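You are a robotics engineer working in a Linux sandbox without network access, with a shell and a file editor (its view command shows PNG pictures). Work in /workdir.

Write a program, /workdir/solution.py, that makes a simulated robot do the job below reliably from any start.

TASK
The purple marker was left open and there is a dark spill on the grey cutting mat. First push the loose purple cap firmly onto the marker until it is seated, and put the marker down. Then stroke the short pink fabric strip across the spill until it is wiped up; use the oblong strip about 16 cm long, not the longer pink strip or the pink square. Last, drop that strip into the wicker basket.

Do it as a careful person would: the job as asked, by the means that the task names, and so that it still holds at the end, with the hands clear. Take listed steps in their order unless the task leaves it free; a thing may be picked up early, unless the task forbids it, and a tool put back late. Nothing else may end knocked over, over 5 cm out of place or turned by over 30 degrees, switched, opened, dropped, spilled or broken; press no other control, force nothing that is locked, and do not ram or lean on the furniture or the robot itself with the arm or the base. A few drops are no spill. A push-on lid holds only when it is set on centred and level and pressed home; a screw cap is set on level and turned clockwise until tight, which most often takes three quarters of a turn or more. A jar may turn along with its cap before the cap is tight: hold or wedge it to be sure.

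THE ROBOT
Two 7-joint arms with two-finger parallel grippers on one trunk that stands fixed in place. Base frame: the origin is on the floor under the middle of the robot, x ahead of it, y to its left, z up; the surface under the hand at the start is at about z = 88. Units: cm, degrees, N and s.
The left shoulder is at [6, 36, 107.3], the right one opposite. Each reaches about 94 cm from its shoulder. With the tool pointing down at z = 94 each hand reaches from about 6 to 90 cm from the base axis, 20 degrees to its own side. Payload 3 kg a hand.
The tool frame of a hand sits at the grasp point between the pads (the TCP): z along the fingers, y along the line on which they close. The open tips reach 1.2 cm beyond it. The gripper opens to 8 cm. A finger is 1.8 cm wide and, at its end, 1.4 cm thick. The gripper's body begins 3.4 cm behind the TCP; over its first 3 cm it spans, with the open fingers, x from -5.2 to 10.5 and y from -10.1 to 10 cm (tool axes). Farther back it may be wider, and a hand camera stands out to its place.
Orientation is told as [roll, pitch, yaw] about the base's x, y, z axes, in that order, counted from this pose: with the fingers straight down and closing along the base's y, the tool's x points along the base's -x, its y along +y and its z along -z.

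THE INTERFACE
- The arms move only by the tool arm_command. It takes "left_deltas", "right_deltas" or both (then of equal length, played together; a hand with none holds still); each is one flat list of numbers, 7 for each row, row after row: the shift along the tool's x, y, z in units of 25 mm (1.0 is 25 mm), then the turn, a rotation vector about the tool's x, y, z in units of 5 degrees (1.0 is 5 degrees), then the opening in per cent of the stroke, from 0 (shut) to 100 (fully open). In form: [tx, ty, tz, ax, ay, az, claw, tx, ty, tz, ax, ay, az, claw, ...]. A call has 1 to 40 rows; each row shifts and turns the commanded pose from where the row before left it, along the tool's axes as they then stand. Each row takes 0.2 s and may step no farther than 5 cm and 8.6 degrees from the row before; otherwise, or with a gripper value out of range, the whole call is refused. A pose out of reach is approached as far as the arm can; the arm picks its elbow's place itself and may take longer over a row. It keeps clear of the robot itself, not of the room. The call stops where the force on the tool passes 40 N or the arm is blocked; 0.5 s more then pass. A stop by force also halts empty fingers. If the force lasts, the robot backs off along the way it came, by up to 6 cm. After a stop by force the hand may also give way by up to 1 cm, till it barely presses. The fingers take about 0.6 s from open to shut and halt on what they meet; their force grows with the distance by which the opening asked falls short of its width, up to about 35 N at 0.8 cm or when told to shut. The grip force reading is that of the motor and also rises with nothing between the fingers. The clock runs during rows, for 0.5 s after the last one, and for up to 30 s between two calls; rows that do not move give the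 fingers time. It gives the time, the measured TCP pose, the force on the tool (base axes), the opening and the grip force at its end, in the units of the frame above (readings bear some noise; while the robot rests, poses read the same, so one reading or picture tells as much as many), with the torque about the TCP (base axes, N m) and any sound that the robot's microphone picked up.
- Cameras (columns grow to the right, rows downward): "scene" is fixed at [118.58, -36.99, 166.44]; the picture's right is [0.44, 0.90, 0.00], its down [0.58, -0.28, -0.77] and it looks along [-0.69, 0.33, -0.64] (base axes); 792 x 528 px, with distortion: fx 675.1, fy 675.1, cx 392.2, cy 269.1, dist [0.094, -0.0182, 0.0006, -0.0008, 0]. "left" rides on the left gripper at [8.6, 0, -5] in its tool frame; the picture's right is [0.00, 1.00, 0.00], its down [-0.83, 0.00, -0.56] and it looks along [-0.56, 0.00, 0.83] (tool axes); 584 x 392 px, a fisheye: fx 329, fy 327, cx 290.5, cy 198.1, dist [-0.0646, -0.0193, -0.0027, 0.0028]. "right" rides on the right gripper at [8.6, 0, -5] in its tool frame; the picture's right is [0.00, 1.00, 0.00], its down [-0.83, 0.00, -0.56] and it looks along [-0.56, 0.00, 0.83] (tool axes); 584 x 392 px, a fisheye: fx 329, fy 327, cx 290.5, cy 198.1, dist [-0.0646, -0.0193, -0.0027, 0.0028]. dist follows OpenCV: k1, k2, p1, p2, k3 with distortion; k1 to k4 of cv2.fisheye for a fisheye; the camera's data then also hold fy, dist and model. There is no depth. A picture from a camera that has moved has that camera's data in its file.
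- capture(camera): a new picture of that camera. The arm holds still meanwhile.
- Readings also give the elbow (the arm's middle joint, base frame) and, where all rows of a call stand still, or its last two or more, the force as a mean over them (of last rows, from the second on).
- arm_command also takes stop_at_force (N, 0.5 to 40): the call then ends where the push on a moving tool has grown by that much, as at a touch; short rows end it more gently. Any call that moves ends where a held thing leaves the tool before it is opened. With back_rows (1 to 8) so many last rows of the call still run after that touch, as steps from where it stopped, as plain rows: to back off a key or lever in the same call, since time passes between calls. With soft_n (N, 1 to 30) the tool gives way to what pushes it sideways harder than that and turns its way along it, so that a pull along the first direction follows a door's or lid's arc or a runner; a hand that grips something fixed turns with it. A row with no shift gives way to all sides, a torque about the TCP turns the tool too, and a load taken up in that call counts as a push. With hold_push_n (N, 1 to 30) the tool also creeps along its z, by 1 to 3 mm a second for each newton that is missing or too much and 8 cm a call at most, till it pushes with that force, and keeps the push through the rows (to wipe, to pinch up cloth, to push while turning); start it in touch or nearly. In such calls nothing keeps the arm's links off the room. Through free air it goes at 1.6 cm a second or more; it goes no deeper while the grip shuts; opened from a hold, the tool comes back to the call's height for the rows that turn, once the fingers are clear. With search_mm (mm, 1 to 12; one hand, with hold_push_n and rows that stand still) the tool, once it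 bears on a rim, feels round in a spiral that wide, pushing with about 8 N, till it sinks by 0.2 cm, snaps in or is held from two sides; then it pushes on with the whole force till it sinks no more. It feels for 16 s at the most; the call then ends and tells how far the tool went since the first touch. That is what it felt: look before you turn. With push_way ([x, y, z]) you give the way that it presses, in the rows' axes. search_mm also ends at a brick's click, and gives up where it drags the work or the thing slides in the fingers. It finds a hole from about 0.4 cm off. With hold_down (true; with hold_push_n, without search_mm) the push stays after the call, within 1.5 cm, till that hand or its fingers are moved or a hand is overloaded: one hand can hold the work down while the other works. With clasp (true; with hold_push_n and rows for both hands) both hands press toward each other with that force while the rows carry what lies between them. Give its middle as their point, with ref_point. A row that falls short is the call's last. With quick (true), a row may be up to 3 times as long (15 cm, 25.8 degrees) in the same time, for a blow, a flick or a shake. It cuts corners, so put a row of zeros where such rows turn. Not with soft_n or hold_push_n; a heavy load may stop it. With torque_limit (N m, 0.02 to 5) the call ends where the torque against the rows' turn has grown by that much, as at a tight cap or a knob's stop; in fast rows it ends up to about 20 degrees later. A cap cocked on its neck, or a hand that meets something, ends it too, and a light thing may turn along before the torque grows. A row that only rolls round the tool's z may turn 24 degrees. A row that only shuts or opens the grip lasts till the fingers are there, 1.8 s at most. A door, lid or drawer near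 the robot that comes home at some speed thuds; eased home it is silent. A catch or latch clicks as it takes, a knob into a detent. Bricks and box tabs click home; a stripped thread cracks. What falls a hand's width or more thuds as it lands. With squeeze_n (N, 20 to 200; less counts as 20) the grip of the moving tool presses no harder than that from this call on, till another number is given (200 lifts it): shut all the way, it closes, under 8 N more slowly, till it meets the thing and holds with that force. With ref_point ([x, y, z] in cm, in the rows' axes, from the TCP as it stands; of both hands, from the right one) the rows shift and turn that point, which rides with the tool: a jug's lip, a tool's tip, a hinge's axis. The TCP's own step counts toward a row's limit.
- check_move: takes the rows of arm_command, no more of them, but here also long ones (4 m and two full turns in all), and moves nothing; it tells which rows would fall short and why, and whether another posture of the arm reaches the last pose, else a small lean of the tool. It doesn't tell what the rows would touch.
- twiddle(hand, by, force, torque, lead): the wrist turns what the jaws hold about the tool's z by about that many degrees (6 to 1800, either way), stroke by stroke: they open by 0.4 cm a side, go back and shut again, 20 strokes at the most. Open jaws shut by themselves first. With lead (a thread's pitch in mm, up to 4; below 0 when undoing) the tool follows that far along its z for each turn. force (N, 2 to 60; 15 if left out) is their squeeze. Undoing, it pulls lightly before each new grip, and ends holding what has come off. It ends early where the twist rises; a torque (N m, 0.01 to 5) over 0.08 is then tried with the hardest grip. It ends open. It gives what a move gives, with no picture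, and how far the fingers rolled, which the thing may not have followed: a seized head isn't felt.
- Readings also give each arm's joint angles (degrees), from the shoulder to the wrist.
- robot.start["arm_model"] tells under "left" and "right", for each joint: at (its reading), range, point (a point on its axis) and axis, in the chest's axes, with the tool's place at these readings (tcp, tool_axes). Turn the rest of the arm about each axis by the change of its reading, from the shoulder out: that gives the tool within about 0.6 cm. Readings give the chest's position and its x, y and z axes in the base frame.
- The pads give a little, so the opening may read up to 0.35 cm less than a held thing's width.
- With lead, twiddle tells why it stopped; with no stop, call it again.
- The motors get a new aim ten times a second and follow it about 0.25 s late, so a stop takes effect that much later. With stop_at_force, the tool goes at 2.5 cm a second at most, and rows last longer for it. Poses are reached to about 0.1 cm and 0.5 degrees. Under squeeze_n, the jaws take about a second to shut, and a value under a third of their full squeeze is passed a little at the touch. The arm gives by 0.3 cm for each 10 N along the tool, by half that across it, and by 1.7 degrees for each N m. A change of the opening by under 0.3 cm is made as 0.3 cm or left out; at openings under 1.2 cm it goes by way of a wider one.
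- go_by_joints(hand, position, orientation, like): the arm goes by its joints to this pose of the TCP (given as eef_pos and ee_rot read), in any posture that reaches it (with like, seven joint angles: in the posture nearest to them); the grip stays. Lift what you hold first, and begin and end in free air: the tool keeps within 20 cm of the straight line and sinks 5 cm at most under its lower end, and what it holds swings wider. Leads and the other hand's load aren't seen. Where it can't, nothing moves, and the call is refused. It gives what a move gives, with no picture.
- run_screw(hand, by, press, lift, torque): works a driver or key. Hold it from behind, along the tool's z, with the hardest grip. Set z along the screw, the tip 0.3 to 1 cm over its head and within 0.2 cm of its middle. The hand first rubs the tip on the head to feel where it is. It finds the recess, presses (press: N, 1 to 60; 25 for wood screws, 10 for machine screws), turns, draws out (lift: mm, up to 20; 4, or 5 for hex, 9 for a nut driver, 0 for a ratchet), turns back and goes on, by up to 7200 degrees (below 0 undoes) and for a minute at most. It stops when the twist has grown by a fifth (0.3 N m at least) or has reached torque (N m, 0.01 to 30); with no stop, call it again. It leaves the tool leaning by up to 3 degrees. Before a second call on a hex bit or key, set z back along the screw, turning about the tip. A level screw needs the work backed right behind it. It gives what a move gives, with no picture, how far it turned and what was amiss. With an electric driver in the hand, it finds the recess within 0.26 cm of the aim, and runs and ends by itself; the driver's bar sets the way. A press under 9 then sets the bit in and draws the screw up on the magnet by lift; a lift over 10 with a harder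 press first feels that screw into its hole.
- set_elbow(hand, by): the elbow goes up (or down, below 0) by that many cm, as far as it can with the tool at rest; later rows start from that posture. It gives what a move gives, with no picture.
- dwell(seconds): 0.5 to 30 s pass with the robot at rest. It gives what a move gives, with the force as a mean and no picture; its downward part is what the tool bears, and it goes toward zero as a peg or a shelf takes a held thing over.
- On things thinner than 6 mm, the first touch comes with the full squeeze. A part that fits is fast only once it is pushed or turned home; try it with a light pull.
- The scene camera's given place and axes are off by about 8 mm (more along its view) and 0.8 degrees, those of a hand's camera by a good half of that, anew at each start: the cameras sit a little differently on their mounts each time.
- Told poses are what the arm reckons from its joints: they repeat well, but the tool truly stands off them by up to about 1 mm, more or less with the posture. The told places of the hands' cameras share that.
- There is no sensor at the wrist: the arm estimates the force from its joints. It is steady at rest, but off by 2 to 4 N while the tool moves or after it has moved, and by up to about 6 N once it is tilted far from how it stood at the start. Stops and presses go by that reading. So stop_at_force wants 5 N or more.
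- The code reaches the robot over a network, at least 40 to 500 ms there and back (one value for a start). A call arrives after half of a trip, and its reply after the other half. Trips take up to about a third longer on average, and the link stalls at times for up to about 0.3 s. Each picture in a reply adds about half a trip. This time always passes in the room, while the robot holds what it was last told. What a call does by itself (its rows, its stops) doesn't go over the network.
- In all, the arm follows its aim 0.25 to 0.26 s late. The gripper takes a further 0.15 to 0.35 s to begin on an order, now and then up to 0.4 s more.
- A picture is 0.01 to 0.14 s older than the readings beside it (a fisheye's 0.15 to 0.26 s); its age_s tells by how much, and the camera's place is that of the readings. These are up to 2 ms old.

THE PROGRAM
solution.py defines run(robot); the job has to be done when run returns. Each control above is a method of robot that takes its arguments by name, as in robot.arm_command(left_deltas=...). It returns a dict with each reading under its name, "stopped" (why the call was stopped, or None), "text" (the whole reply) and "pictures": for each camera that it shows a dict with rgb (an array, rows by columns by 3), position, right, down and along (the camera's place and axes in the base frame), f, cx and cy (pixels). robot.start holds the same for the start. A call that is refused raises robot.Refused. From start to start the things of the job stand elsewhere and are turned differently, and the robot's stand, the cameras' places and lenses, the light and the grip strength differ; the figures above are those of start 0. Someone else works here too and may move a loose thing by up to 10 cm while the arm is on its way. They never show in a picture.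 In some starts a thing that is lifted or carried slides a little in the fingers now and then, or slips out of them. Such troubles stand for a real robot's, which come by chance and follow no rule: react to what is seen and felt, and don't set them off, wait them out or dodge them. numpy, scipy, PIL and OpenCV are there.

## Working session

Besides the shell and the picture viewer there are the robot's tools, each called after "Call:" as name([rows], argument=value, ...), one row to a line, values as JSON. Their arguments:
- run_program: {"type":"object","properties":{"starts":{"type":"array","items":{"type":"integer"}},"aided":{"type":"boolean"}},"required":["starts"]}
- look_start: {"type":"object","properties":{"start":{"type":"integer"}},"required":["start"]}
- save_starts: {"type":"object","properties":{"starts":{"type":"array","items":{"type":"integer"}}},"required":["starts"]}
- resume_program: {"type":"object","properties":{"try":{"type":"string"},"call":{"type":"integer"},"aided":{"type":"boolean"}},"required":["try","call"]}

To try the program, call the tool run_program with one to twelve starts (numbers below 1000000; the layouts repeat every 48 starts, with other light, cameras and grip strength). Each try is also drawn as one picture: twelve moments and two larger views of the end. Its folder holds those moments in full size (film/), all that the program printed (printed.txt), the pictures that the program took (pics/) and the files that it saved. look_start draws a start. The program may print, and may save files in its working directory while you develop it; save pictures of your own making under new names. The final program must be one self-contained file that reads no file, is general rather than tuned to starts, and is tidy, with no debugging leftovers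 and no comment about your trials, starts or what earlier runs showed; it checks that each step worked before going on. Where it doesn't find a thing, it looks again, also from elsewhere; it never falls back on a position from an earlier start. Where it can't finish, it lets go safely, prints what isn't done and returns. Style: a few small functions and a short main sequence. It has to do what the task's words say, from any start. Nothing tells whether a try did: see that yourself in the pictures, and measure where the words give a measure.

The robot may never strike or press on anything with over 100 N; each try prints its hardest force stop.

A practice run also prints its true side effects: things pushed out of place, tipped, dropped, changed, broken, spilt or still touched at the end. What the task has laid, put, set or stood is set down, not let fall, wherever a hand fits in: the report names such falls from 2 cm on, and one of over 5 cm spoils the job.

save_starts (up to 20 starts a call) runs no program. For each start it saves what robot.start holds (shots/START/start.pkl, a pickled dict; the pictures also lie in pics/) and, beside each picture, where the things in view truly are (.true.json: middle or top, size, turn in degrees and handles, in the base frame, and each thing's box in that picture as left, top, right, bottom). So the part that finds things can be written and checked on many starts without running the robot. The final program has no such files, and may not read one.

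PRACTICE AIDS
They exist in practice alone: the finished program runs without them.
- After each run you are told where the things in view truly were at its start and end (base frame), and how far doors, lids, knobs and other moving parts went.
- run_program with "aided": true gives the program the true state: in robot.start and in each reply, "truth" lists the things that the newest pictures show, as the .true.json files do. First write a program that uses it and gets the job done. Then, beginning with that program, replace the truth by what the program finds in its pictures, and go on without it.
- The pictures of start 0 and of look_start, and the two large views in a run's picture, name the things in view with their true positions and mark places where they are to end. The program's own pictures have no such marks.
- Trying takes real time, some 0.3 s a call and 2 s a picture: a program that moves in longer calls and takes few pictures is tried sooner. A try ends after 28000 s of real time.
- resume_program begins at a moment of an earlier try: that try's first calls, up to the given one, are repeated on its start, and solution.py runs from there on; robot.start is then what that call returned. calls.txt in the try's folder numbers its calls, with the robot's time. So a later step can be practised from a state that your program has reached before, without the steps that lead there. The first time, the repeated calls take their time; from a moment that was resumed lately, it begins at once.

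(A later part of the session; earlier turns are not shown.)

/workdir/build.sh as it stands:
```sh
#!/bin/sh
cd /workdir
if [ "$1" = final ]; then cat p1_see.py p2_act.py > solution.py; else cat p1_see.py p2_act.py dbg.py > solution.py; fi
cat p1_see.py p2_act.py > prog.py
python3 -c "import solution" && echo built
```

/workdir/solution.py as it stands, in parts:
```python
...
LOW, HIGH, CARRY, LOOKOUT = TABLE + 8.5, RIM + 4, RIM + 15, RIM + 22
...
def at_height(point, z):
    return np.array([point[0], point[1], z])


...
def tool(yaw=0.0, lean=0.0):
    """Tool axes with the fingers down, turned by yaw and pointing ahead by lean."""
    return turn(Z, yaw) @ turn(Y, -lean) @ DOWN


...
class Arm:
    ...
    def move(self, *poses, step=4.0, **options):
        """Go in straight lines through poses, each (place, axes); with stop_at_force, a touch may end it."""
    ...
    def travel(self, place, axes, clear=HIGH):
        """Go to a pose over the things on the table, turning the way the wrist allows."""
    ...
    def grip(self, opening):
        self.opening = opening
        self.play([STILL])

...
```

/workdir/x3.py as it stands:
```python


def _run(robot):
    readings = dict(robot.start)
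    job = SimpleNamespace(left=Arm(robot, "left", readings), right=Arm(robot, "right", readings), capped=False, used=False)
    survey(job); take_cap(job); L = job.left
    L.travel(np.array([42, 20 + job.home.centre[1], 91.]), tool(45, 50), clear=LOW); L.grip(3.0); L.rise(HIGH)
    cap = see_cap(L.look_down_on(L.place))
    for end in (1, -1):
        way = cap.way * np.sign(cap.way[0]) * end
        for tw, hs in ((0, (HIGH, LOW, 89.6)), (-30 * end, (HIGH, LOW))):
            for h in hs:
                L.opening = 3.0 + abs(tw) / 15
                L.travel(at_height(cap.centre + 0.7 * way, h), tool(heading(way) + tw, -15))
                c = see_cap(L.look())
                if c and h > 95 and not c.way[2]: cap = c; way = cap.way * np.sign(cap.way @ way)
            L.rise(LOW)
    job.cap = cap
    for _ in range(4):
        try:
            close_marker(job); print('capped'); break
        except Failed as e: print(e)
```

Call:
run_program(starts=[24,31,26,18,20,13], aided=true)

```text
start 24: the program ran to its end; ended at 20 s after 14 calls; force stops 1, the hardest at 60 N; side effects: marker/cap tipped; marker/cap is still touched; picture: runs/023_start24/film.png
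truly, at the start (base frame, cm): purple fabric marker middle [39.9, 9.9, 88.5], turned -86.0 degrees; short pink fabric strip middle [76.7, 15.6, 88.3], its own corners [[73.6, 23.6, 88.3], [73.5, 7.6, 88.3], [79.8, 7.6, 88.3], [80.0, 23.7, 88.3]], 100% lying open; wicker basket middle [41.4, -35.3, 93.5], turned 52.0 degrees; thread tension dial middle [73.7, -30.1, 112.3], turned to 90.0 degrees (shut 0.0, open 180.0); thread take-up lever middle [75.1, -33.7, 114.1], slid to 0.0 (shut -0.1, open 4.0); start and stop key middle [74.3, -29.5, 105.5], slid to -0.0 (shut 0.0, open 0.3); backstitch key middle [74.4, -31.8, 105.5], slid to -0.0 (shut 0.0, open 0.3); needle bar middle [78.5, -30.8, 102.9], slid to 0.0 (shut 0.0, open 3.0); sewing speed slider middle [75.0, -46.5, 112.6], slid to 0.0 (shut 0.0, open 4.4); presser bar middle [80.2, -30.6, 102.3], slid to 0.8 (shut 0.0, open 0.8); purple marker cap middle [34.8, 19.6, 89.8], turned -86.0 degrees; bobbin cover middle [72.0, -31.2, 95.5], slid to 0.0 (shut 0.0, open 3.4); bobbin middle [73.9, -31.1, 94.7], turned -86.0 degrees; blue star square middle [56.4, -12.9, 88.0], its own corners [[49.8, -8.1, 88.0], [51.6, -19.4, 88.0], [62.9, -17.7, 88.0], [61.1, -6.4, 88.0]], 100% lying open; presser foot middle [79.7, -30.6, 97.3], slid to -0.0 (shut 0.0, open 0.4); pink flower square middle [56.9, -26.9, 88.0], its own corners [[51.5, -20.9, 88.0], [51.0, -32.3, 88.0], [62.3, -32.9, 88.0], [62.9, -21.5, 88.0]], 100% lying open
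truly, at the end (base frame, cm): purple fabric marker middle [39.9, 9.9, 88.5], turned -86.0 degrees; short pink fabric strip middle [76.7, 15.6, 88.3], its own corners [[73.6, 23.6, 88.3], [73.5, 7.6, 88.3], [79.8, 7.6, 88.3], [80.0, 23.7, 88.3]], 100% lying open; wicker basket middle [41.4, -35.3, 93.5], turned 52.0 degrees; purple marker cap middle [42.7, 30.4, 91.5], turned -42.0 degrees; sewing speed slider middle [75.0, -46.5, 112.6], slid to 0.0 (shut 0.0, open 4.4); green dotted scrap middle [38.2, -39.1, 88.8], its own corners [[39.8, -43.2, 88.8], [41.4, -36.3, 88.8], [36.6, -35.1, 88.8], [35.0, -41.9, 88.8]], 100% lying open; thread take-up lever middle [75.1, -33.7, 114.1], slid to 0.0 (shut -0.1, open 4.0); stitch length dial middle [74.0, -58.6, 103.0], turned to 60.0 degrees (shut 0.0, open 180.0); thread tension dial middle [73.7, -30.1, 112.3], turned to 90.0 degrees (shut 0.0, open 180.0); bobbin winder shaft middle [80.6, -57.7, 117.4], turned to 0.0 degrees (shut 0.0, open 360.0); red dotted scrap middle [43.7, -30.7, 88.9], its own corners [[41.0, -34.1, 88.8], [47.7, -32.1, 88.9], [46.4, -27.2, 88.9], [39.7, -29.3, 88.9]], 100% lying open; backstitch key middle [74.4, -31.8, 105.5], slid to -0.0 (shut 0.0, open 0.3); thread spool middle [83.4, -49.9, 119.8], turned -86.0 degrees; start and stop key middle [74.3, -29.5, 105.5], slid to -0.0 (shut 0.0, open 0.3); feed dog switch middle [71.2, -41.8, 92.8], slid to 0.0 (shut 0.0, open 2.0); blue and cream quilt unit middle [68.8, 59.8, 88.3], its own corners [[54.8, 64.3, 88.3], [55.8, 53.4, 88.3], [82.3, 55.4, 88.3], [81.4, 66.3, 88.3]], 100% lying open
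truly, parts that move: thread tension dial turns from 0 (shut) to 180 (open) degrees: 90 at the start, 90 to 90 on the way, 90 at the end; thread take-up lever slides from -1 (shut) to 40 (open) mm: 0 at the start, 0 to 0 on the way, 0 at the end; start and stop key slides from 0 (shut) to 3 (open) mm: -0 at the start, -0 to -0 on the way, -0 at the end; backstitch key slides from 0 (shut) to 3 (open) mm: -0 at the start, -0 to -0 on the way, -0 at the end; needle bar slides from 0 (shut) to 30 (open) mm: 0 at the start, 0 to 0 on the way, 0 at the end; sewing speed slider slides from 0 (shut) to 44 (open) mm: 0 at the start, 0 to 0 on the way, 0 at the end; presser bar slides from 0 (shut) to 8 (open) mm: 8 at the start, 8 to 8 on the way, 8 at the end; bobbin cover slides from 0 (shut) to 34 (open) mm: 0 at the start, 0 to 0 on the way, 0 at the end
y", line 877, in run
    _go(spy)
    ~~~^^^^^
  File "solution.py", line 863, in _go
    _run(spy)
    ~~~~^^^^^
  File "solution.py", line 888, in _run
    L.travel(np.array([42, 20 + job.home.centre[1], 91.]), tool(45, 50), clear=LOW); L.grip(3.0); L.rise(HIGH)
    ~~~~~~~~^^^^^^^^^^^^^^^^^^^^^^^^^^^^^^^^^^^^^^^^^^^^^^^^^^^^^^^^^^^^^^^^^^^^^^^
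  File "solution.py", line 461, in travel
    self.move(*[self.reachable(*pose) for pose in poses + ends[1:]])
    ~~~~~~~~~^^^^^^^^^^^^^^^^^^^^^^^^^^^^^^^^^^^^^^^^^^^^^^^^^^^^^^^
  File "solution.py", line 438, in move
    raise Failed(f"the {self.side} hand did not get where it should")
<run_path>.Failed: the left hand did not get where it should

start 31: the program ran to its end; ended at 21 s after 14 calls; force stops 1, the hardest at 234 N; side effects: marker/cap tipped; marker/cap is still touched; picture: runs/023_start31/film.png
truly, at the start (base frame, cm): purple fabric marker middle [44.7, 6.1, 88.5], turned -93.0 degrees; short pink fabric strip middle [81.9, 7.3, 88.3], its own corners [[79.8, 15.6, 88.3], [77.7, -0.3, 88.3], [84.0, -1.0, 88.3], [86.1, 14.9, 88.3]], 100% lying open; wicker basket middle [50.3, -46.2, 93.5], turned 16.0 degrees; thread tension dial middle [73.3, -37.7, 112.3], turned to 90.0 degrees (shut 0.0, open 180.0); thread take-up lever middle [74.3, -41.5, 114.1], slid to 0.0 (shut -0.1, open 4.0); start and stop key middle [73.9, -37.2, 105.5], slid to -0.0 (shut 0.0, open 0.3); backstitch key middle [73.8, -39.6, 105.5], slid to -0.0 (shut 0.0, open 0.3); purple marker cap middle [40.7, 16.3, 89.8], turned -93.0 degrees; pink flower square middle [57.1, -32.5, 88.0], its own corners [[52.4, -25.9, 88.0], [50.5, -37.1, 88.0], [61.7, -39.1, 88.0], [63.6, -27.9, 88.0]], 100% lying open; blue star square middle [58.2, -18.6, 88.0], its own corners [[52.3, -13.0, 88.0], [52.7, -24.4, 88.0], [64.1, -24.1, 88.0], [63.6, -12.7, 88.0]], 100% lying open; needle bar middle [78.0, -39.0, 102.9], slid to 0.0 (shut 0.0, open 3.0); sewing speed slider middle [72.6, -54.1, 112.6], slid to 0.0 (shut 0.0, open 4.4); bobbin cover middle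 [71.4, -38.6, 95.5], slid to 0.0 (shut 0.0, open 3.4); red dotted scrap middle [54.9, -43.8, 88.9], its own corners [[50.7, -45.0, 88.9], [57.3, -47.3, 88.8], [59.0, -42.6, 88.9], [52.4, -40.3, 88.9]], 100% lying open; presser bar middle [79.7, -39.0, 102.3], slid to 0.8 (shut 0.0, open 0.8); bobbin middle [73.4, -38.7, 94.7], turned -93.0 degrees
truly, at the end (base frame, cm): purple fabric marker middle [44.7, 6.1, 88.5], turned -93.0 degrees; short pink fabric strip middle [81.9, 7.3, 88.3], its own corners [[79.8, 15.6, 88.3], [77.7, -0.3, 88.3], [84.0, -1.0, 88.3], [86.1, 14.9, 88.3]], 100% lying open; wicker basket middle [50.3, -46.2, 93.5], turned 16.0 degrees; purple marker cap middle [42.7, 26.4, 91.6], turned -47.0 degrees; sewing speed slider middle [72.6, -54.1, 112.6], slid to 0.0 (shut 0.0, open 4.4); thread tension dial middle [73.3, -37.7, 112.3], turned to 90.0 degrees (shut 0.0, open 180.0); green dotted scrap middle [45.4, -47.5, 88.8], its own corners [[44.4, -51.7, 88.8], [49.7, -47.1, 88.8], [46.5, -43.3, 88.9], [41.2, -47.9, 88.8]], 100% lying open; red dotted scrap middle [54.9, -43.8, 88.9], its own corners [[50.7, -45.0, 88.9], [57.3, -47.3, 88.8], [59.0, -42.6, 88.9], [52.4, -40.3, 88.9]], 100% lying open; backstitch key middle [73.8, -39.6, 105.5], slid to -0.0 (shut 0.0, open 0.3); stitch length dial middle [70.1, -66.0, 103.0], turned to 60.0 degrees (shut 0.0, open 180.0); start and stop key middle [73.9, -37.2, 105.5], slid to -0.0 (shut 0.0, open 0.3); bobbin cover middle [71.4, -38.6, 95.5], slid to 0.0 (shut 0.0, open 3.4); sewing machine middle [78.6, -52.5, 105.7], turned -93.0 degrees; needle bar middle [78.0, -39.0, 102.9], slid to 0.0 (shut 0.0, open 3.0); pink flower square middle [57.1, -32.5, 88.0], its own corners [[52.4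, -25.9, 88.0], [50.5, -37.1, 88.0], [61.7, -39.1, 88.0], [63.6, -27.9, 88.0]], 100% lying open; presser foot lever middle [81.0, -45.7, 105.0], turned to 0.0 degrees (shut 0.0, open 50.0)
truly, parts that move: thread tension dial turns from 0 (shut) to 180 (open) degrees: 90 at the start, 90 to 90 on the way, 90 at the end; thread take-up lever slides from -1 (shut) to 40 (open) mm: 0 at the start, 0 to 0 on the way, 0 at the end; start and stop key slides from 0 (shut) to 3 (open) mm: -0 at the start, -0 to -0 on the way, -0 at the end; backstitch key slides from 0 (shut) to 3 (open) mm: -0 at the start, -0 to -0 on the way, -0 at the end; needle bar slides from 0 (shut) to 30 (open) mm: 0 at the start, 0 to 0 on the way, 0 at the end; sewing speed slider slides from 0 (shut) to 44 (open) mm: 0 at the start, 0 to 0 on the way, 0 at the end; bobbin cover slides from 0 (shut) to 34 (open) mm: 0 at the start, 0 to 0 on the way, 0 at the end; presser bar slides from 0 (shut) to 8 (open) mm: 8 at the start, 8 to 8 on the way, 8 at the end
y", line 877, in run
    _go(spy)
    ~~~^^^^^
  File "solution.py", line 863, in _go
    _run(spy)
    ~~~~^^^^^
  File "solution.py", line 888, in _run
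    L.travel(np.array([42, 20 + job.home.centre[1], 91.]), tool(45, 50), clear=LOW); L.grip(3.0); L.rise(HIGH)
    ~~~~~~~~^^^^^^^^^^^^^^^^^^^^^^^^^^^^^^^^^^^^^^^^^^^^^^^^^^^^^^^^^^^^^^^^^^^^^^^
  File "solution.py", line 461, in travel
    self.move(*[self.reachable(*pose) for pose in poses + ends[1:]])
    ~~~~~~~~~^^^^^^^^^^^^^^^^^^^^^^^^^^^^^^^^^^^^^^^^^^^^^^^^^^^^^^^
  File "solution.py", line 438, in move
    raise Failed(f"the {self.side} hand did not get where it should")
<run_path>.Failed: the left hand did not get where it should

start 26: the program ran to its end; ended at 22 s after 14 calls; force stops 1, the hardest at 51 N; side effects: marker/cap tipped; marker/cap is still touched; picture: runs/023_start26/film.png
truly, at the start (base frame, cm): purple fabric marker middle [41.8, 14.4, 88.5], turned -94.0 degrees; short pink fabric strip middle [79.0, 14.6, 88.3], its own corners [[77.1, 23.0, 88.3], [74.7, 7.2, 88.3], [80.9, 6.3, 88.3], [83.4, 22.1, 88.3]], 100% lying open; wicker basket middle [40.5, -21.1, 93.5], turned 96.0 degrees; thread tension dial middle [69.3, -30.2, 112.3], turned to 90.0 degrees (shut 0.0, open 180.0); purple marker cap middle [38.1, 24.7, 89.8], turned -94.0 degrees; start and stop key middle [70.0, -29.6, 105.5], slid to -0.0 (shut 0.0, open 0.3); backstitch key middle [69.8, -32.0, 105.5], slid to -0.0 (shut 0.0, open 0.3); blue star square middle [54.7, -10.6, 88.0], its own corners [[48.9, -4.9, 88.0], [49.1, -16.3, 88.0], [60.5, -16.3, 88.0], [60.3, -4.9, 88.0]], 100% lying open; red dotted scrap middle [38.9, -16.1, 88.8], its own corners [[39.4, -20.5, 88.8], [42.7, -14.3, 88.9], [38.4, -11.8, 88.8], [35.0, -18.0, 88.8]], 100% lying open; needle bar middle [74.0, -31.6, 102.9], slid to 0.0 (shut 0.0, open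 3.0)
truly, at the end (base frame, cm): purple fabric marker middle [41.8, 14.4, 88.5], turned -94.0 degrees; short pink fabric strip middle [79.0, 14.6, 88.3], its own corners [[77.1, 23.0, 88.3], [74.7, 7.2, 88.3], [80.9, 6.3, 88.3], [83.4, 22.1, 88.3]], 100% lying open; wicker basket middle [40.5, -21.1, 93.5], turned 96.0 degrees; purple marker cap middle [42.7, 34.9, 91.6], turned -48.0 degrees; sewing speed slider middle [68.2, -46.5, 112.6], slid to 0.0 (shut 0.0, open 4.4); stitch length dial middle [65.5, -58.4, 103.0], turned to 60.0 degrees (shut 0.0, open 180.0); bobbin winder shaft middle [72.1, -58.4, 117.4], turned to 0.0 degrees (shut 0.0, open 360.0); bobbin winder lever middle [71.9, -61.3, 118.0], slid to 0.0 (shut 0.0, open 1.2); thread take-up lever middle [70.2, -33.9, 114.1], slid to 0.0 (shut -0.1, open 4.0); thread spool middle [76.0, -51.2, 119.8], turned -94.0 degrees; handwheel middle [72.7, -66.3, 111.8], turned to 0.0 degrees (shut 0.0, open 360.0); sewing machine middle [74.3, -45.0, 105.7], turned -94.0 degrees; sewing machine power switch middle [63.9, -59.3, 92.8], turned to -10.0 degrees (shut -10.0, open 10.0); feed dog switch middle [65.2, -41.4, 92.8], slid to 0.0 (shut 0.0, open 2.0); presser foot lever middle [76.8, -38.3, 105.0], turned to 0.0 degrees (shut 0.0, open 50.0); bobbin cover middle [67.4, -31.0, 95.5], slid to 0.0 (shut 0.0, open 3.4)
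truly, parts that move: thread tension dial turns from 0 (shut) to 180 (open) degrees: 90 at the start, 90 to 90 on the way, 90 at the end; start and stop key slides from 0 (shut) to 3 (open) mm: -0 at the start, -0 to -0 on the way, -0 at the end; backstitch key slides from 0 (shut) to 3 (open) mm: -0 at the start, -0 to -0 on the way, -0 at the end; needle bar slides from 0 (shut) to 30 (open) mm: 0 at the start, 0 to 0 on the way, 0 at the end; sewing speed slider slides from 0 (shut) to 44 (open) mm: 0 at the start, 0 to 0 on the way, 0 at the end; stitch length dial turns from 0 (shut) to 180 (open) degrees: 60 at the start, 60 to 60 on the way, 60 at the end; bobbin winder shaft turns from 0 (shut) to 360 (open) degrees: 0 at the start, 0 to 0 on the way, 0 at the end; bobbin winder lever slides from 0 (shut) to 12 (open) mm: 0 at the start, 0 to 0 on the way, 0 at the end
y", line 877, in run
    _go(spy)
    ~~~^^^^^
  File "solution.py", line 863, in _go
    _run(spy)
    ~~~~^^^^^
  File "solution.py", line 888, in _run
    L.travel(np.array([42, 20 + job.home.centre[1], 91.]), tool(45, 50), clear=LOW); L.grip(3.0); L.rise(HIGH)
    ~~~~~~~~^^^^^^^^^^^^^^^^^^^^^^^^^^^^^^^^^^^^^^^^^^^^^^^^^^^^^^^^^^^^^^^^^^^^^^^
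  File "solution.py", line 461, in travel
    self.move(*[self.reachable(*pose) for pose in poses + ends[1:]])
    ~~~~~~~~~^^^^^^^^^^^^^^^^^^^^^^^^^^^^^^^^^^^^^^^^^^^^^^^^^^^^^^^
  File "solution.py", line 438, in move
    raise Failed(f"the {self.side} hand did not get where it should")
<run_path>.Failed: the left hand did not get where it should

start 18: the program ran to its end; ended at 20 s after 14 calls; force stops 1, the hardest at 142 N; side effects: marker/cap tipped; marker/cap is still touched; picture: runs/023_start18/film.png
truly, at the start (base frame, cm): purple fabric marker middle [42.1, 6.0, 88.5], turned -84.0 degrees; short pink fabric strip middle [78.8, 12.6, 88.3], its own corners [[75.5, 20.5, 88.3], [75.8, 4.5, 88.3], [82.1, 4.6, 88.3], [81.9, 20.7, 88.3]], 100% lying open; wicker basket middle [53.6, -25.0, 93.5], turned 92.0 degrees; thread tension dial middle [76.9, -33.2, 112.3], turned to 90.0 degrees (shut 0.0, open 180.0); thread take-up lever middle [78.4, -36.8, 114.1], slid to 0.0 (shut -0.1, open 4.0); start and stop key middle [77.4, -32.6, 105.5], slid to -0.0 (shut 0.0, open 0.3); backstitch key middle [77.7, -34.9, 105.5], slid to -0.0 (shut 0.0, open 0.3); needle bar middle [81.7, -33.8, 102.9], slid to 0.0 (shut 0.0, open 3.0); bobbin cover middle [75.2, -34.4, 95.5], slid to 0.0 (shut 0.0, open 3.4); red dotted scrap middle [52.4, -20.0, 88.9], its own corners [[52.6, -24.3, 88.9], [56.4, -18.4, 88.9], [52.2, -15.6, 88.9], [48.4, -21.5, 88.8]], 100% lying open; sewing speed slider middle [78.6, -49.5, 112.6], slid to 0.0 (shut 0.0, open 4.4); green dotted scrap middle [53.7, -30.0, 88.9], its own corners [[57.6, -32.0, 88.9], [54.4, -25.8, 88.9], [49.9, -28.0, 88.8], [53.1, -34.2, 88.9]], 100% lying open; presser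 bar middle [83.4, -33.6, 102.3], slid to 0.8 (shut 0.0, open 0.8); pink flower square middle [60.0, -30.4, 88.0], its own corners [[54.5, -24.6, 88.0], [54.2, -35.9, 88.0], [65.6, -36.3, 88.0], [65.8, -24.9, 88.0]], 100% lying open; blue star square middle [59.1, -16.5, 88.0], its own corners [[52.5, -11.9, 88.0], [54.6, -23.0, 88.0], [65.8, -21.0, 88.0], [63.7, -9.8, 88.0]], 100% lying open; bobbin middle [77.2, -34.2, 94.7], turned -84.0 degrees
truly, at the end (base frame, cm): purple fabric marker middle [42.1, 6.0, 88.5], turned -84.0 degrees; short pink fabric strip middle [78.8, 12.6, 88.3], its own corners [[75.5, 20.5, 88.3], [75.8, 4.5, 88.3], [82.1, 4.6, 88.3], [81.9, 20.7, 88.3]], 100% lying open; wicker basket middle [53.6, -25.0, 93.5], turned 92.0 degrees; purple marker cap middle [42.6, 26.5, 91.6], turned -41.0 degrees; sewing speed slider middle [78.6, -49.5, 112.6], slid to 0.0 (shut 0.0, open 4.4); thread tension dial middle [76.9, -33.2, 112.3], turned to 90.0 degrees (shut 0.0, open 180.0); green dotted scrap middle [53.7, -30.0, 88.9], its own corners [[57.6, -32.0, 88.9], [54.4, -25.8, 88.9], [49.9, -28.0, 88.8], [53.1, -34.2, 88.9]], 100% lying open; backstitch key middle [77.7, -34.9, 105.5], slid to -0.0 (shut 0.0, open 0.3); stitch length dial middle [77.9, -61.7, 103.0], turned to 60.0 degrees (shut 0.0, open 180.0); start and stop key middle [77.4, -32.6, 105.5], slid to -0.0 (shut 0.0, open 0.3); pink flower square middle [60.0, -30.4, 88.0], its own corners [[54.5, -24.6, 88.0], [54.2, -35.9, 88.0], [65.6, -36.3, 88.0], [65.8, -24.9, 88.0]], 100% lying open; feed dog switch middle [74.7, -45.0, 92.8], slid to 0.0 (shut 0.0, open 2.0); blue and cream quilt unit middle [69.7, 56.5, 88.3], its own corners [[55.7, 60.7, 88.3], [56.9, 49.8,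 88.3], [83.3, 52.5, 88.3], [82.2, 63.3, 88.3]], 100% lying open; bobbin cover middle [75.2, -34.4, 95.5], slid to 0.0 (shut 0.0, open 3.4); sewing machine middle [84.3, -47.0, 105.7], turned -84.0 degrees; needle bar middle [81.7, -33.8, 102.9], slid to 0.0 (shut 0.0, open 3.0)
truly, parts that move: thread tension dial turns from 0 (shut) to 180 (open) degrees: 90 at the start, 90 to 90 on the way, 90 at the end; thread take-up lever slides from -1 (shut) to 40 (open) mm: 0 at the start, 0 to 0 on the way, 0 at the end; start and stop key slides from 0 (shut) to 3 (open) mm: -0 at the start, -0 to -0 on the way, -0 at the end; backstitch key slides from 0 (shut) to 3 (open) mm: -0 at the start, -0 to -0 on the way, -0 at the end; needle bar slides from 0 (shut) to 30 (open) mm: 0 at the start, 0 to 0 on the way, 0 at the end; bobbin cover slides from 0 (shut) to 34 (open) mm: 0 at the start, 0 to 0 on the way, 0 at the end; sewing speed slider slides from 0 (shut) to 44 (open) mm: 0 at the start, 0 to 0 on the way, 0 at the end; presser bar slides from 0 (shut) to 8 (open) mm: 8 at the start, 8 to 8 on the way, 8 at the end
y", line 877, in run
    _go(spy)
    ~~~^^^^^
  File "solution.py", line 863, in _go
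    _run(spy)
    ~~~~^^^^^
  File "solution.py", line 888, in _run
    L.travel(np.array([42, 20 + job.home.centre[1], 91.]), tool(45, 50), clear=LOW); L.grip(3.0); L.rise(HIGH)
    ~~~~~~~~^^^^^^^^^^^^^^^^^^^^^^^^^^^^^^^^^^^^^^^^^^^^^^^^^^^^^^^^^^^^^^^^^^^^^^^
  File "solution.py", line 461, in travel
    self.move(*[self.reachable(*pose) for pose in poses + ends[1:]])
    ~~~~~~~~~^^^^^^^^^^^^^^^^^^^^^^^^^^^^^^^^^^^^^^^^^^^^^^^^^^^^^^^
  File "solution.py", line 438, in move
    raise Failed(f"the {self.side} hand did not get where it should")
<run_path>.Failed: the left hand did not get where it should

start 20: the program ran to its end; ended at 18 s after 14 calls; force stops 1, the hardest at 63 N; side effects: marker/cap tipped; marker/cap is still touched; picture: runs/023_start20/film.png
truly, at the start (base frame, cm): purple fabric marker middle [41.5, -12.4, 88.5], turned -94.0 degrees; short pink fabric strip middle [78.8, -12.3, 88.3], its own corners [[76.9, -4.0, 88.3], [74.4, -19.7, 88.3], [80.6, -20.7, 88.3], [83.2, -4.8, 88.3]], 100% lying open; wicker basket middle [34.4, -64.0, 93.5], turned 80.0 degrees; thread tension dial middle [68.9, -57.1, 112.3], turned to 90.0 degrees (shut 0.0, open 180.0); thread take-up lever middle [69.8, -60.8, 114.1], slid to 0.0 (shut -0.1, open 4.0); start and stop key middle [69.6, -56.5, 105.5], slid to -0.0 (shut 0.0, open 0.3); backstitch key middle [69.4, -58.9, 105.5], slid to -0.0 (shut 0.0, open 0.3); blue star square middle [54.4, -37.5, 88.0], its own corners [[48.6, -31.8, 88.0], [48.7, -43.2, 88.0], [60.1, -43.1, 88.0], [60.0, -31.8, 88.0]], 100% lying open; pink flower square middle [52.8, -51.4, 88.0], its own corners [[48.4, -44.6, 88.0], [46.1, -55.8, 88.0], [57.3, -58.1, 88.0], [59.5, -47.0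, 88.0]], 100% lying open; bobbin cover middle [67.0, -57.9, 95.5], slid to 0.0 (shut 0.0, open 3.4); red dotted scrap middle [34.2, -58.8, 88.8], its own corners [[33.5, -63.1, 88.8], [38.4, -58.1, 88.8], [34.9, -54.6, 88.8], [30.0, -59.6, 88.8]], 100% lying open; sewing speed slider middle [67.7, -73.4, 112.6], slid to 0.0 (shut 0.0, open 4.4); presser bar middle [75.3, -58.5, 102.3], slid to 0.8 (shut 0.0, open 0.8); bobbin middle [69.0, -58.1, 94.7], turned -94.0 degrees; bobbin middle [66.4, -43.8, 88.6], turned -94.0 degrees; purple marker cap middle [37.9, -2.1, 89.8], turned -94.0 degrees
truly, at the end (base frame, cm): purple fabric marker middle [41.5, -12.4, 88.5], turned -94.0 degrees; short pink fabric strip middle [78.8, -12.3, 88.3], its own corners [[76.9, -4.0, 88.3], [74.4, -19.7, 88.3], [80.6, -20.7, 88.3], [83.2, -4.8, 88.3]], 100% lying open; wicker basket middle [34.4, -64.0, 93.5], turned 80.0 degrees; purple marker cap middle [42.6, 8.0, 91.6], turned -47.0 degrees; thread tension dial middle [68.9, -57.1, 112.3], turned to 90.0 degrees (shut 0.0, open 180.0); thread take-up lever middle [69.8, -60.8, 114.1], slid to 0.0 (shut -0.1, open 4.0); start and stop key middle [69.6, -56.5, 105.5], slid to -0.0 (shut 0.0, open 0.3); backstitch key middle [69.4, -58.9, 105.5], slid to -0.0 (shut 0.0, open 0.3); sewing speed slider middle [67.7, -73.4, 112.6], slid to 0.0 (shut 0.0, open 4.4); pink flower square middle [52.8, -51.4, 88.0], its own corners [[48.4, -44.6, 88.0], [46.1, -55.8, 88.0], [57.3, -58.1, 88.0], [59.5, -47.0, 88.0]], 100% lying open; bobbin cover middle [67.0, -57.9, 95.5], slid to 0.0 (shut 0.0, open 3.4); red dotted scrap middle [34.2, -58.8, 88.8], its own corners [[33.5, -63.1, 88.8], [38.4, -58.1, 88.8], [34.9, -54.6, 88.8],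 [30.0, -59.6, 88.8]], 100% lying open; bobbin middle [69.0, -58.1, 94.7], turned -94.0 degrees; blue star square middle [54.4, -37.5, 88.0], its own corners [[48.6, -31.8, 88.0], [48.7, -43.2, 88.0], [60.1, -43.1, 88.0], [60.0, -31.8, 88.0]], 100% lying open; presser bar middle [75.3, -58.5, 102.3], slid to 0.8 (shut 0.0, open 0.8); presser foot lever middle [76.4, -65.2, 105.0], turned to 0.0 degrees (shut 0.0, open 50.0)
truly, parts that move: thread tension dial turns from 0 (shut) to 180 (open) degrees: 90 at the start, 90 to 90 on the way, 90 at the end; thread take-up lever slides from -1 (shut) to 40 (open) mm: 0 at the start, 0 to 0 on the way, 0 at the end; start and stop key slides from 0 (shut) to 3 (open) mm: -0 at the start, -0 to -0 on the way, -0 at the end; backstitch key slides from 0 (shut) to 3 (open) mm: -0 at the start, -0 to -0 on the way, -0 at the end; bobbin cover slides from 0 (shut) to 34 (open) mm: 0 at the start, 0 to 0 on the way, 0 at the end; sewing speed slider slides from 0 (shut) to 44 (open) mm: 0 at the start, 0 to 0 on the way, 0 at the end; presser bar slides from 0 (shut) to 8 (open) mm: 8 at the start, 8 to 8 on the way, 8 at the end; feed dog switch slides from 0 (shut) to 20 (open) mm: 0 at the start, 0 to 0 on the way, 0 at the end
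y", line 877, in run
    _go(spy)
    ~~~^^^^^
  File "solution.py", line 863, in _go
    _run(spy)
    ~~~~^^^^^
  File "solution.py", line 888, in _run
    L.travel(np.array([42, 20 + job.home.centre[1], 91.]), tool(45, 50), clear=LOW); L.grip(3.0); L.rise(HIGH)
    ~~~~~~~~^^^^^^^^^^^^^^^^^^^^^^^^^^^^^^^^^^^^^^^^^^^^^^^^^^^^^^^^^^^^^^^^^^^^^^^
  File "solution.py", line 461, in travel
    self.move(*[self.reachable(*pose) for pose in poses + ends[1:]])
    ~~~~~~~~~^^^^^^^^^^^^^^^^^^^^^^^^^^^^^^^^^^^^^^^^^^^^^^^^^^^^^^^
  File "solution.py", line 438, in move
    raise Failed(f"the {self.side} hand did not get where it should")
<run_path>.Failed: the left hand did not get where it should

start 13: the program ran to its end; ended at 18 s after 14 calls; force stops 1, the hardest at 189 N; side effects: marker/cap tipped; marker/cap is still touched; picture: runs/023_start13/film.png
truly, at the start (base frame, cm): purple fabric marker middle [40.5, 5.6, 88.5], turned -88.0 degrees; short pink fabric strip middle [77.5, 9.8, 88.3], its own corners [[74.7, 17.9, 88.3], [74.0, 1.9, 88.3], [80.3, 1.6, 88.3], [81.1, 17.7, 88.3]], 100% lying open; wicker basket middle [36.1, -19.6, 93.5], turned -65.0 degrees; thread tension dial middle [72.6, -35.8, 112.3], turned to 90.0 degrees (shut 0.0, open 180.0); thread take-up lever middle [73.9, -39.5, 114.1], slid to 0.0 (shut -0.1, open 4.0); start and stop key middle [73.2, -35.2, 105.5], slid to -0.0 (shut 0.0, open 0.3); backstitch key middle [73.3, -37.6, 105.5], slid to -0.0 (shut 0.0, open 0.3); needle bar middle [77.4, -36.7, 102.9], slid to 0.0 (shut 0.0, open 3.0); presser bar middle [79.1, -36.6, 102.3], slid to 0.8 (shut 0.0, open 0.8); sewing speed slider middle [73.3, -52.2, 112.6], slid to 0.0 (shut 0.0,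 open 4.4); bobbin cover middle [70.9, -36.9, 95.5], slid to 0.0 (shut 0.0, open 3.4); presser foot middle [78.6, -36.6, 97.3], slid to -0.0 (shut 0.0, open 0.4); bobbin middle [72.8, -36.8, 94.7], turned -88.0 degrees; feed dogs middle [77.9, -36.6, 95.5], slid to 0.0 (shut 0.0, open 0.3); thread spool middle [81.5, -56.0, 119.8], turned -88.0 degrees; bobbin middle [68.6, -22.9, 88.6], turned -88.0 degrees
truly, at the end (base frame, cm): purple fabric marker middle [40.5, 5.6, 88.5], turned -88.0 degrees; short pink fabric strip middle [77.5, 9.8, 88.3], its own corners [[74.7, 17.9, 88.3], [74.0, 1.9, 88.3], [80.3, 1.6, 88.3], [81.1, 17.7, 88.3]], 100% lying open; wicker basket middle [36.1, -19.6, 93.5], turned -65.0 degrees; purple marker cap middle [42.6, 25.8, 91.5], turned -43.0 degrees; sewing speed slider middle [73.3, -52.2, 112.6], slid to 0.0 (shut 0.0, open 4.4); thread tension dial middle [72.6, -35.8, 112.3], turned to 90.0 degrees (shut 0.0, open 180.0); backstitch key middle [73.3, -37.6, 105.5], slid to -0.0 (shut 0.0, open 0.3); stitch length dial middle [71.8, -64.2, 103.0], turned to 60.0 degrees (shut 0.0, open 180.0); start and stop key middle [73.2, -35.2, 105.5], slid to -0.0 (shut 0.0, open 0.3); feed dog switch middle [69.7, -47.4, 92.8], slid to 0.0 (shut 0.0, open 2.0); bobbin cover middle [70.9, -36.9, 95.5], slid to 0.0 (shut 0.0, open 3.4); pink flower square middle [56.0, -31.9, 88.0], its own corners [[50.8, -25.7, 88.0], [49.8, -37.0, 88.0], [61.2, -38.2, 88.0], [62.2, -26.8, 88.0]], 100% lying open; sewing machine middle [79.1, -50.1, 105.7], turned -88.0 degrees; needle bar middle [77.4, -36.7, 102.9], slid to 0.0 (shut 0.0, open 3.0); presser foot lever middle [81.0, -43.1, 105.0], turned to 0.0 degrees (shut 0.0, open 50.0); bobbin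 middle [72.8, -36.8, 94.7], turned -88.0 degrees
truly, parts that move: thread tension dial turns from 0 (shut) to 180 (open) degrees: 90 at the start, 90 to 90 on the way, 90 at the end; thread take-up lever slides from -1 (shut) to 40 (open) mm: 0 at the start, 0 to 0 on the way, 0 at the end; start and stop key slides from 0 (shut) to 3 (open) mm: -0 at the start, -0 to -0 on the way, -0 at the end; backstitch key slides from 0 (shut) to 3 (open) mm: -0 at the start, -0 to -0 on the way, -0 at the end; needle bar slides from 0 (shut) to 30 (open) mm: 0 at the start, 0 to 0 on the way, 0 at the end; presser bar slides from 0 (shut) to 8 (open) mm: 8 at the start, 8 to 8 on the way, 8 at the end; sewing speed slider slides from 0 (shut) to 44 (open) mm: 0 at the start, 0 to 0 on the way, 0 at the end; bobbin cover slides from 0 (shut) to 34 (open) mm: 0 at the start, 0 to 0 on the way, 0 at the end
y", line 877, in run
    _go(spy)
    ~~~^^^^^
  File "solution.py", line 863, in _go
    _run(spy)
    ~~~~^^^^^
  File "solution.py", line 888, in _run
    L.travel(np.array([42, 20 + job.home.centre[1], 91.]), tool(45, 50), clear=LOW); L.grip(3.0); L.rise(HIGH)
    ~~~~~~~~^^^^^^^^^^^^^^^^^^^^^^^^^^^^^^^^^^^^^^^^^^^^^^^^^^^^^^^^^^^^^^^^^^^^^^^
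  File "solution.py", line 461, in travel
    self.move(*[self.reachable(*pose) for pose in poses + ends[1:]])
    ~~~~~~~~~^^^^^^^^^^^^^^^^^^^^^^^^^^^^^^^^^^^^^^^^^^^^^^^^^^^^^^^
  File "solution.py", line 438, in move
    raise Failed(f"the {self.side} hand did not get where it should")
<run_path>.Failed: the left hand did not get where it should
```

```bash
cd /workdir && python3 - <<'EOF'
s=open('x3.py').read()
s=s.replace("L.travel(np.array([42, 20 + job.home.centre[1], 91.]), tool(45, 50), clear=LOW); L.grip(3.0)","L.travel(np.array([42, 20 + job.home.centre[1], 95.]), tool(45, 28), clear=LOW); L.move((at_height(L.place, 91.0), L.axes), stop_at_force=6); L.grip(3.0)")
open('x3.py','w').write(s)
EOF
./build.sh; cat x3.py >> solution.py
```

```text
built
```

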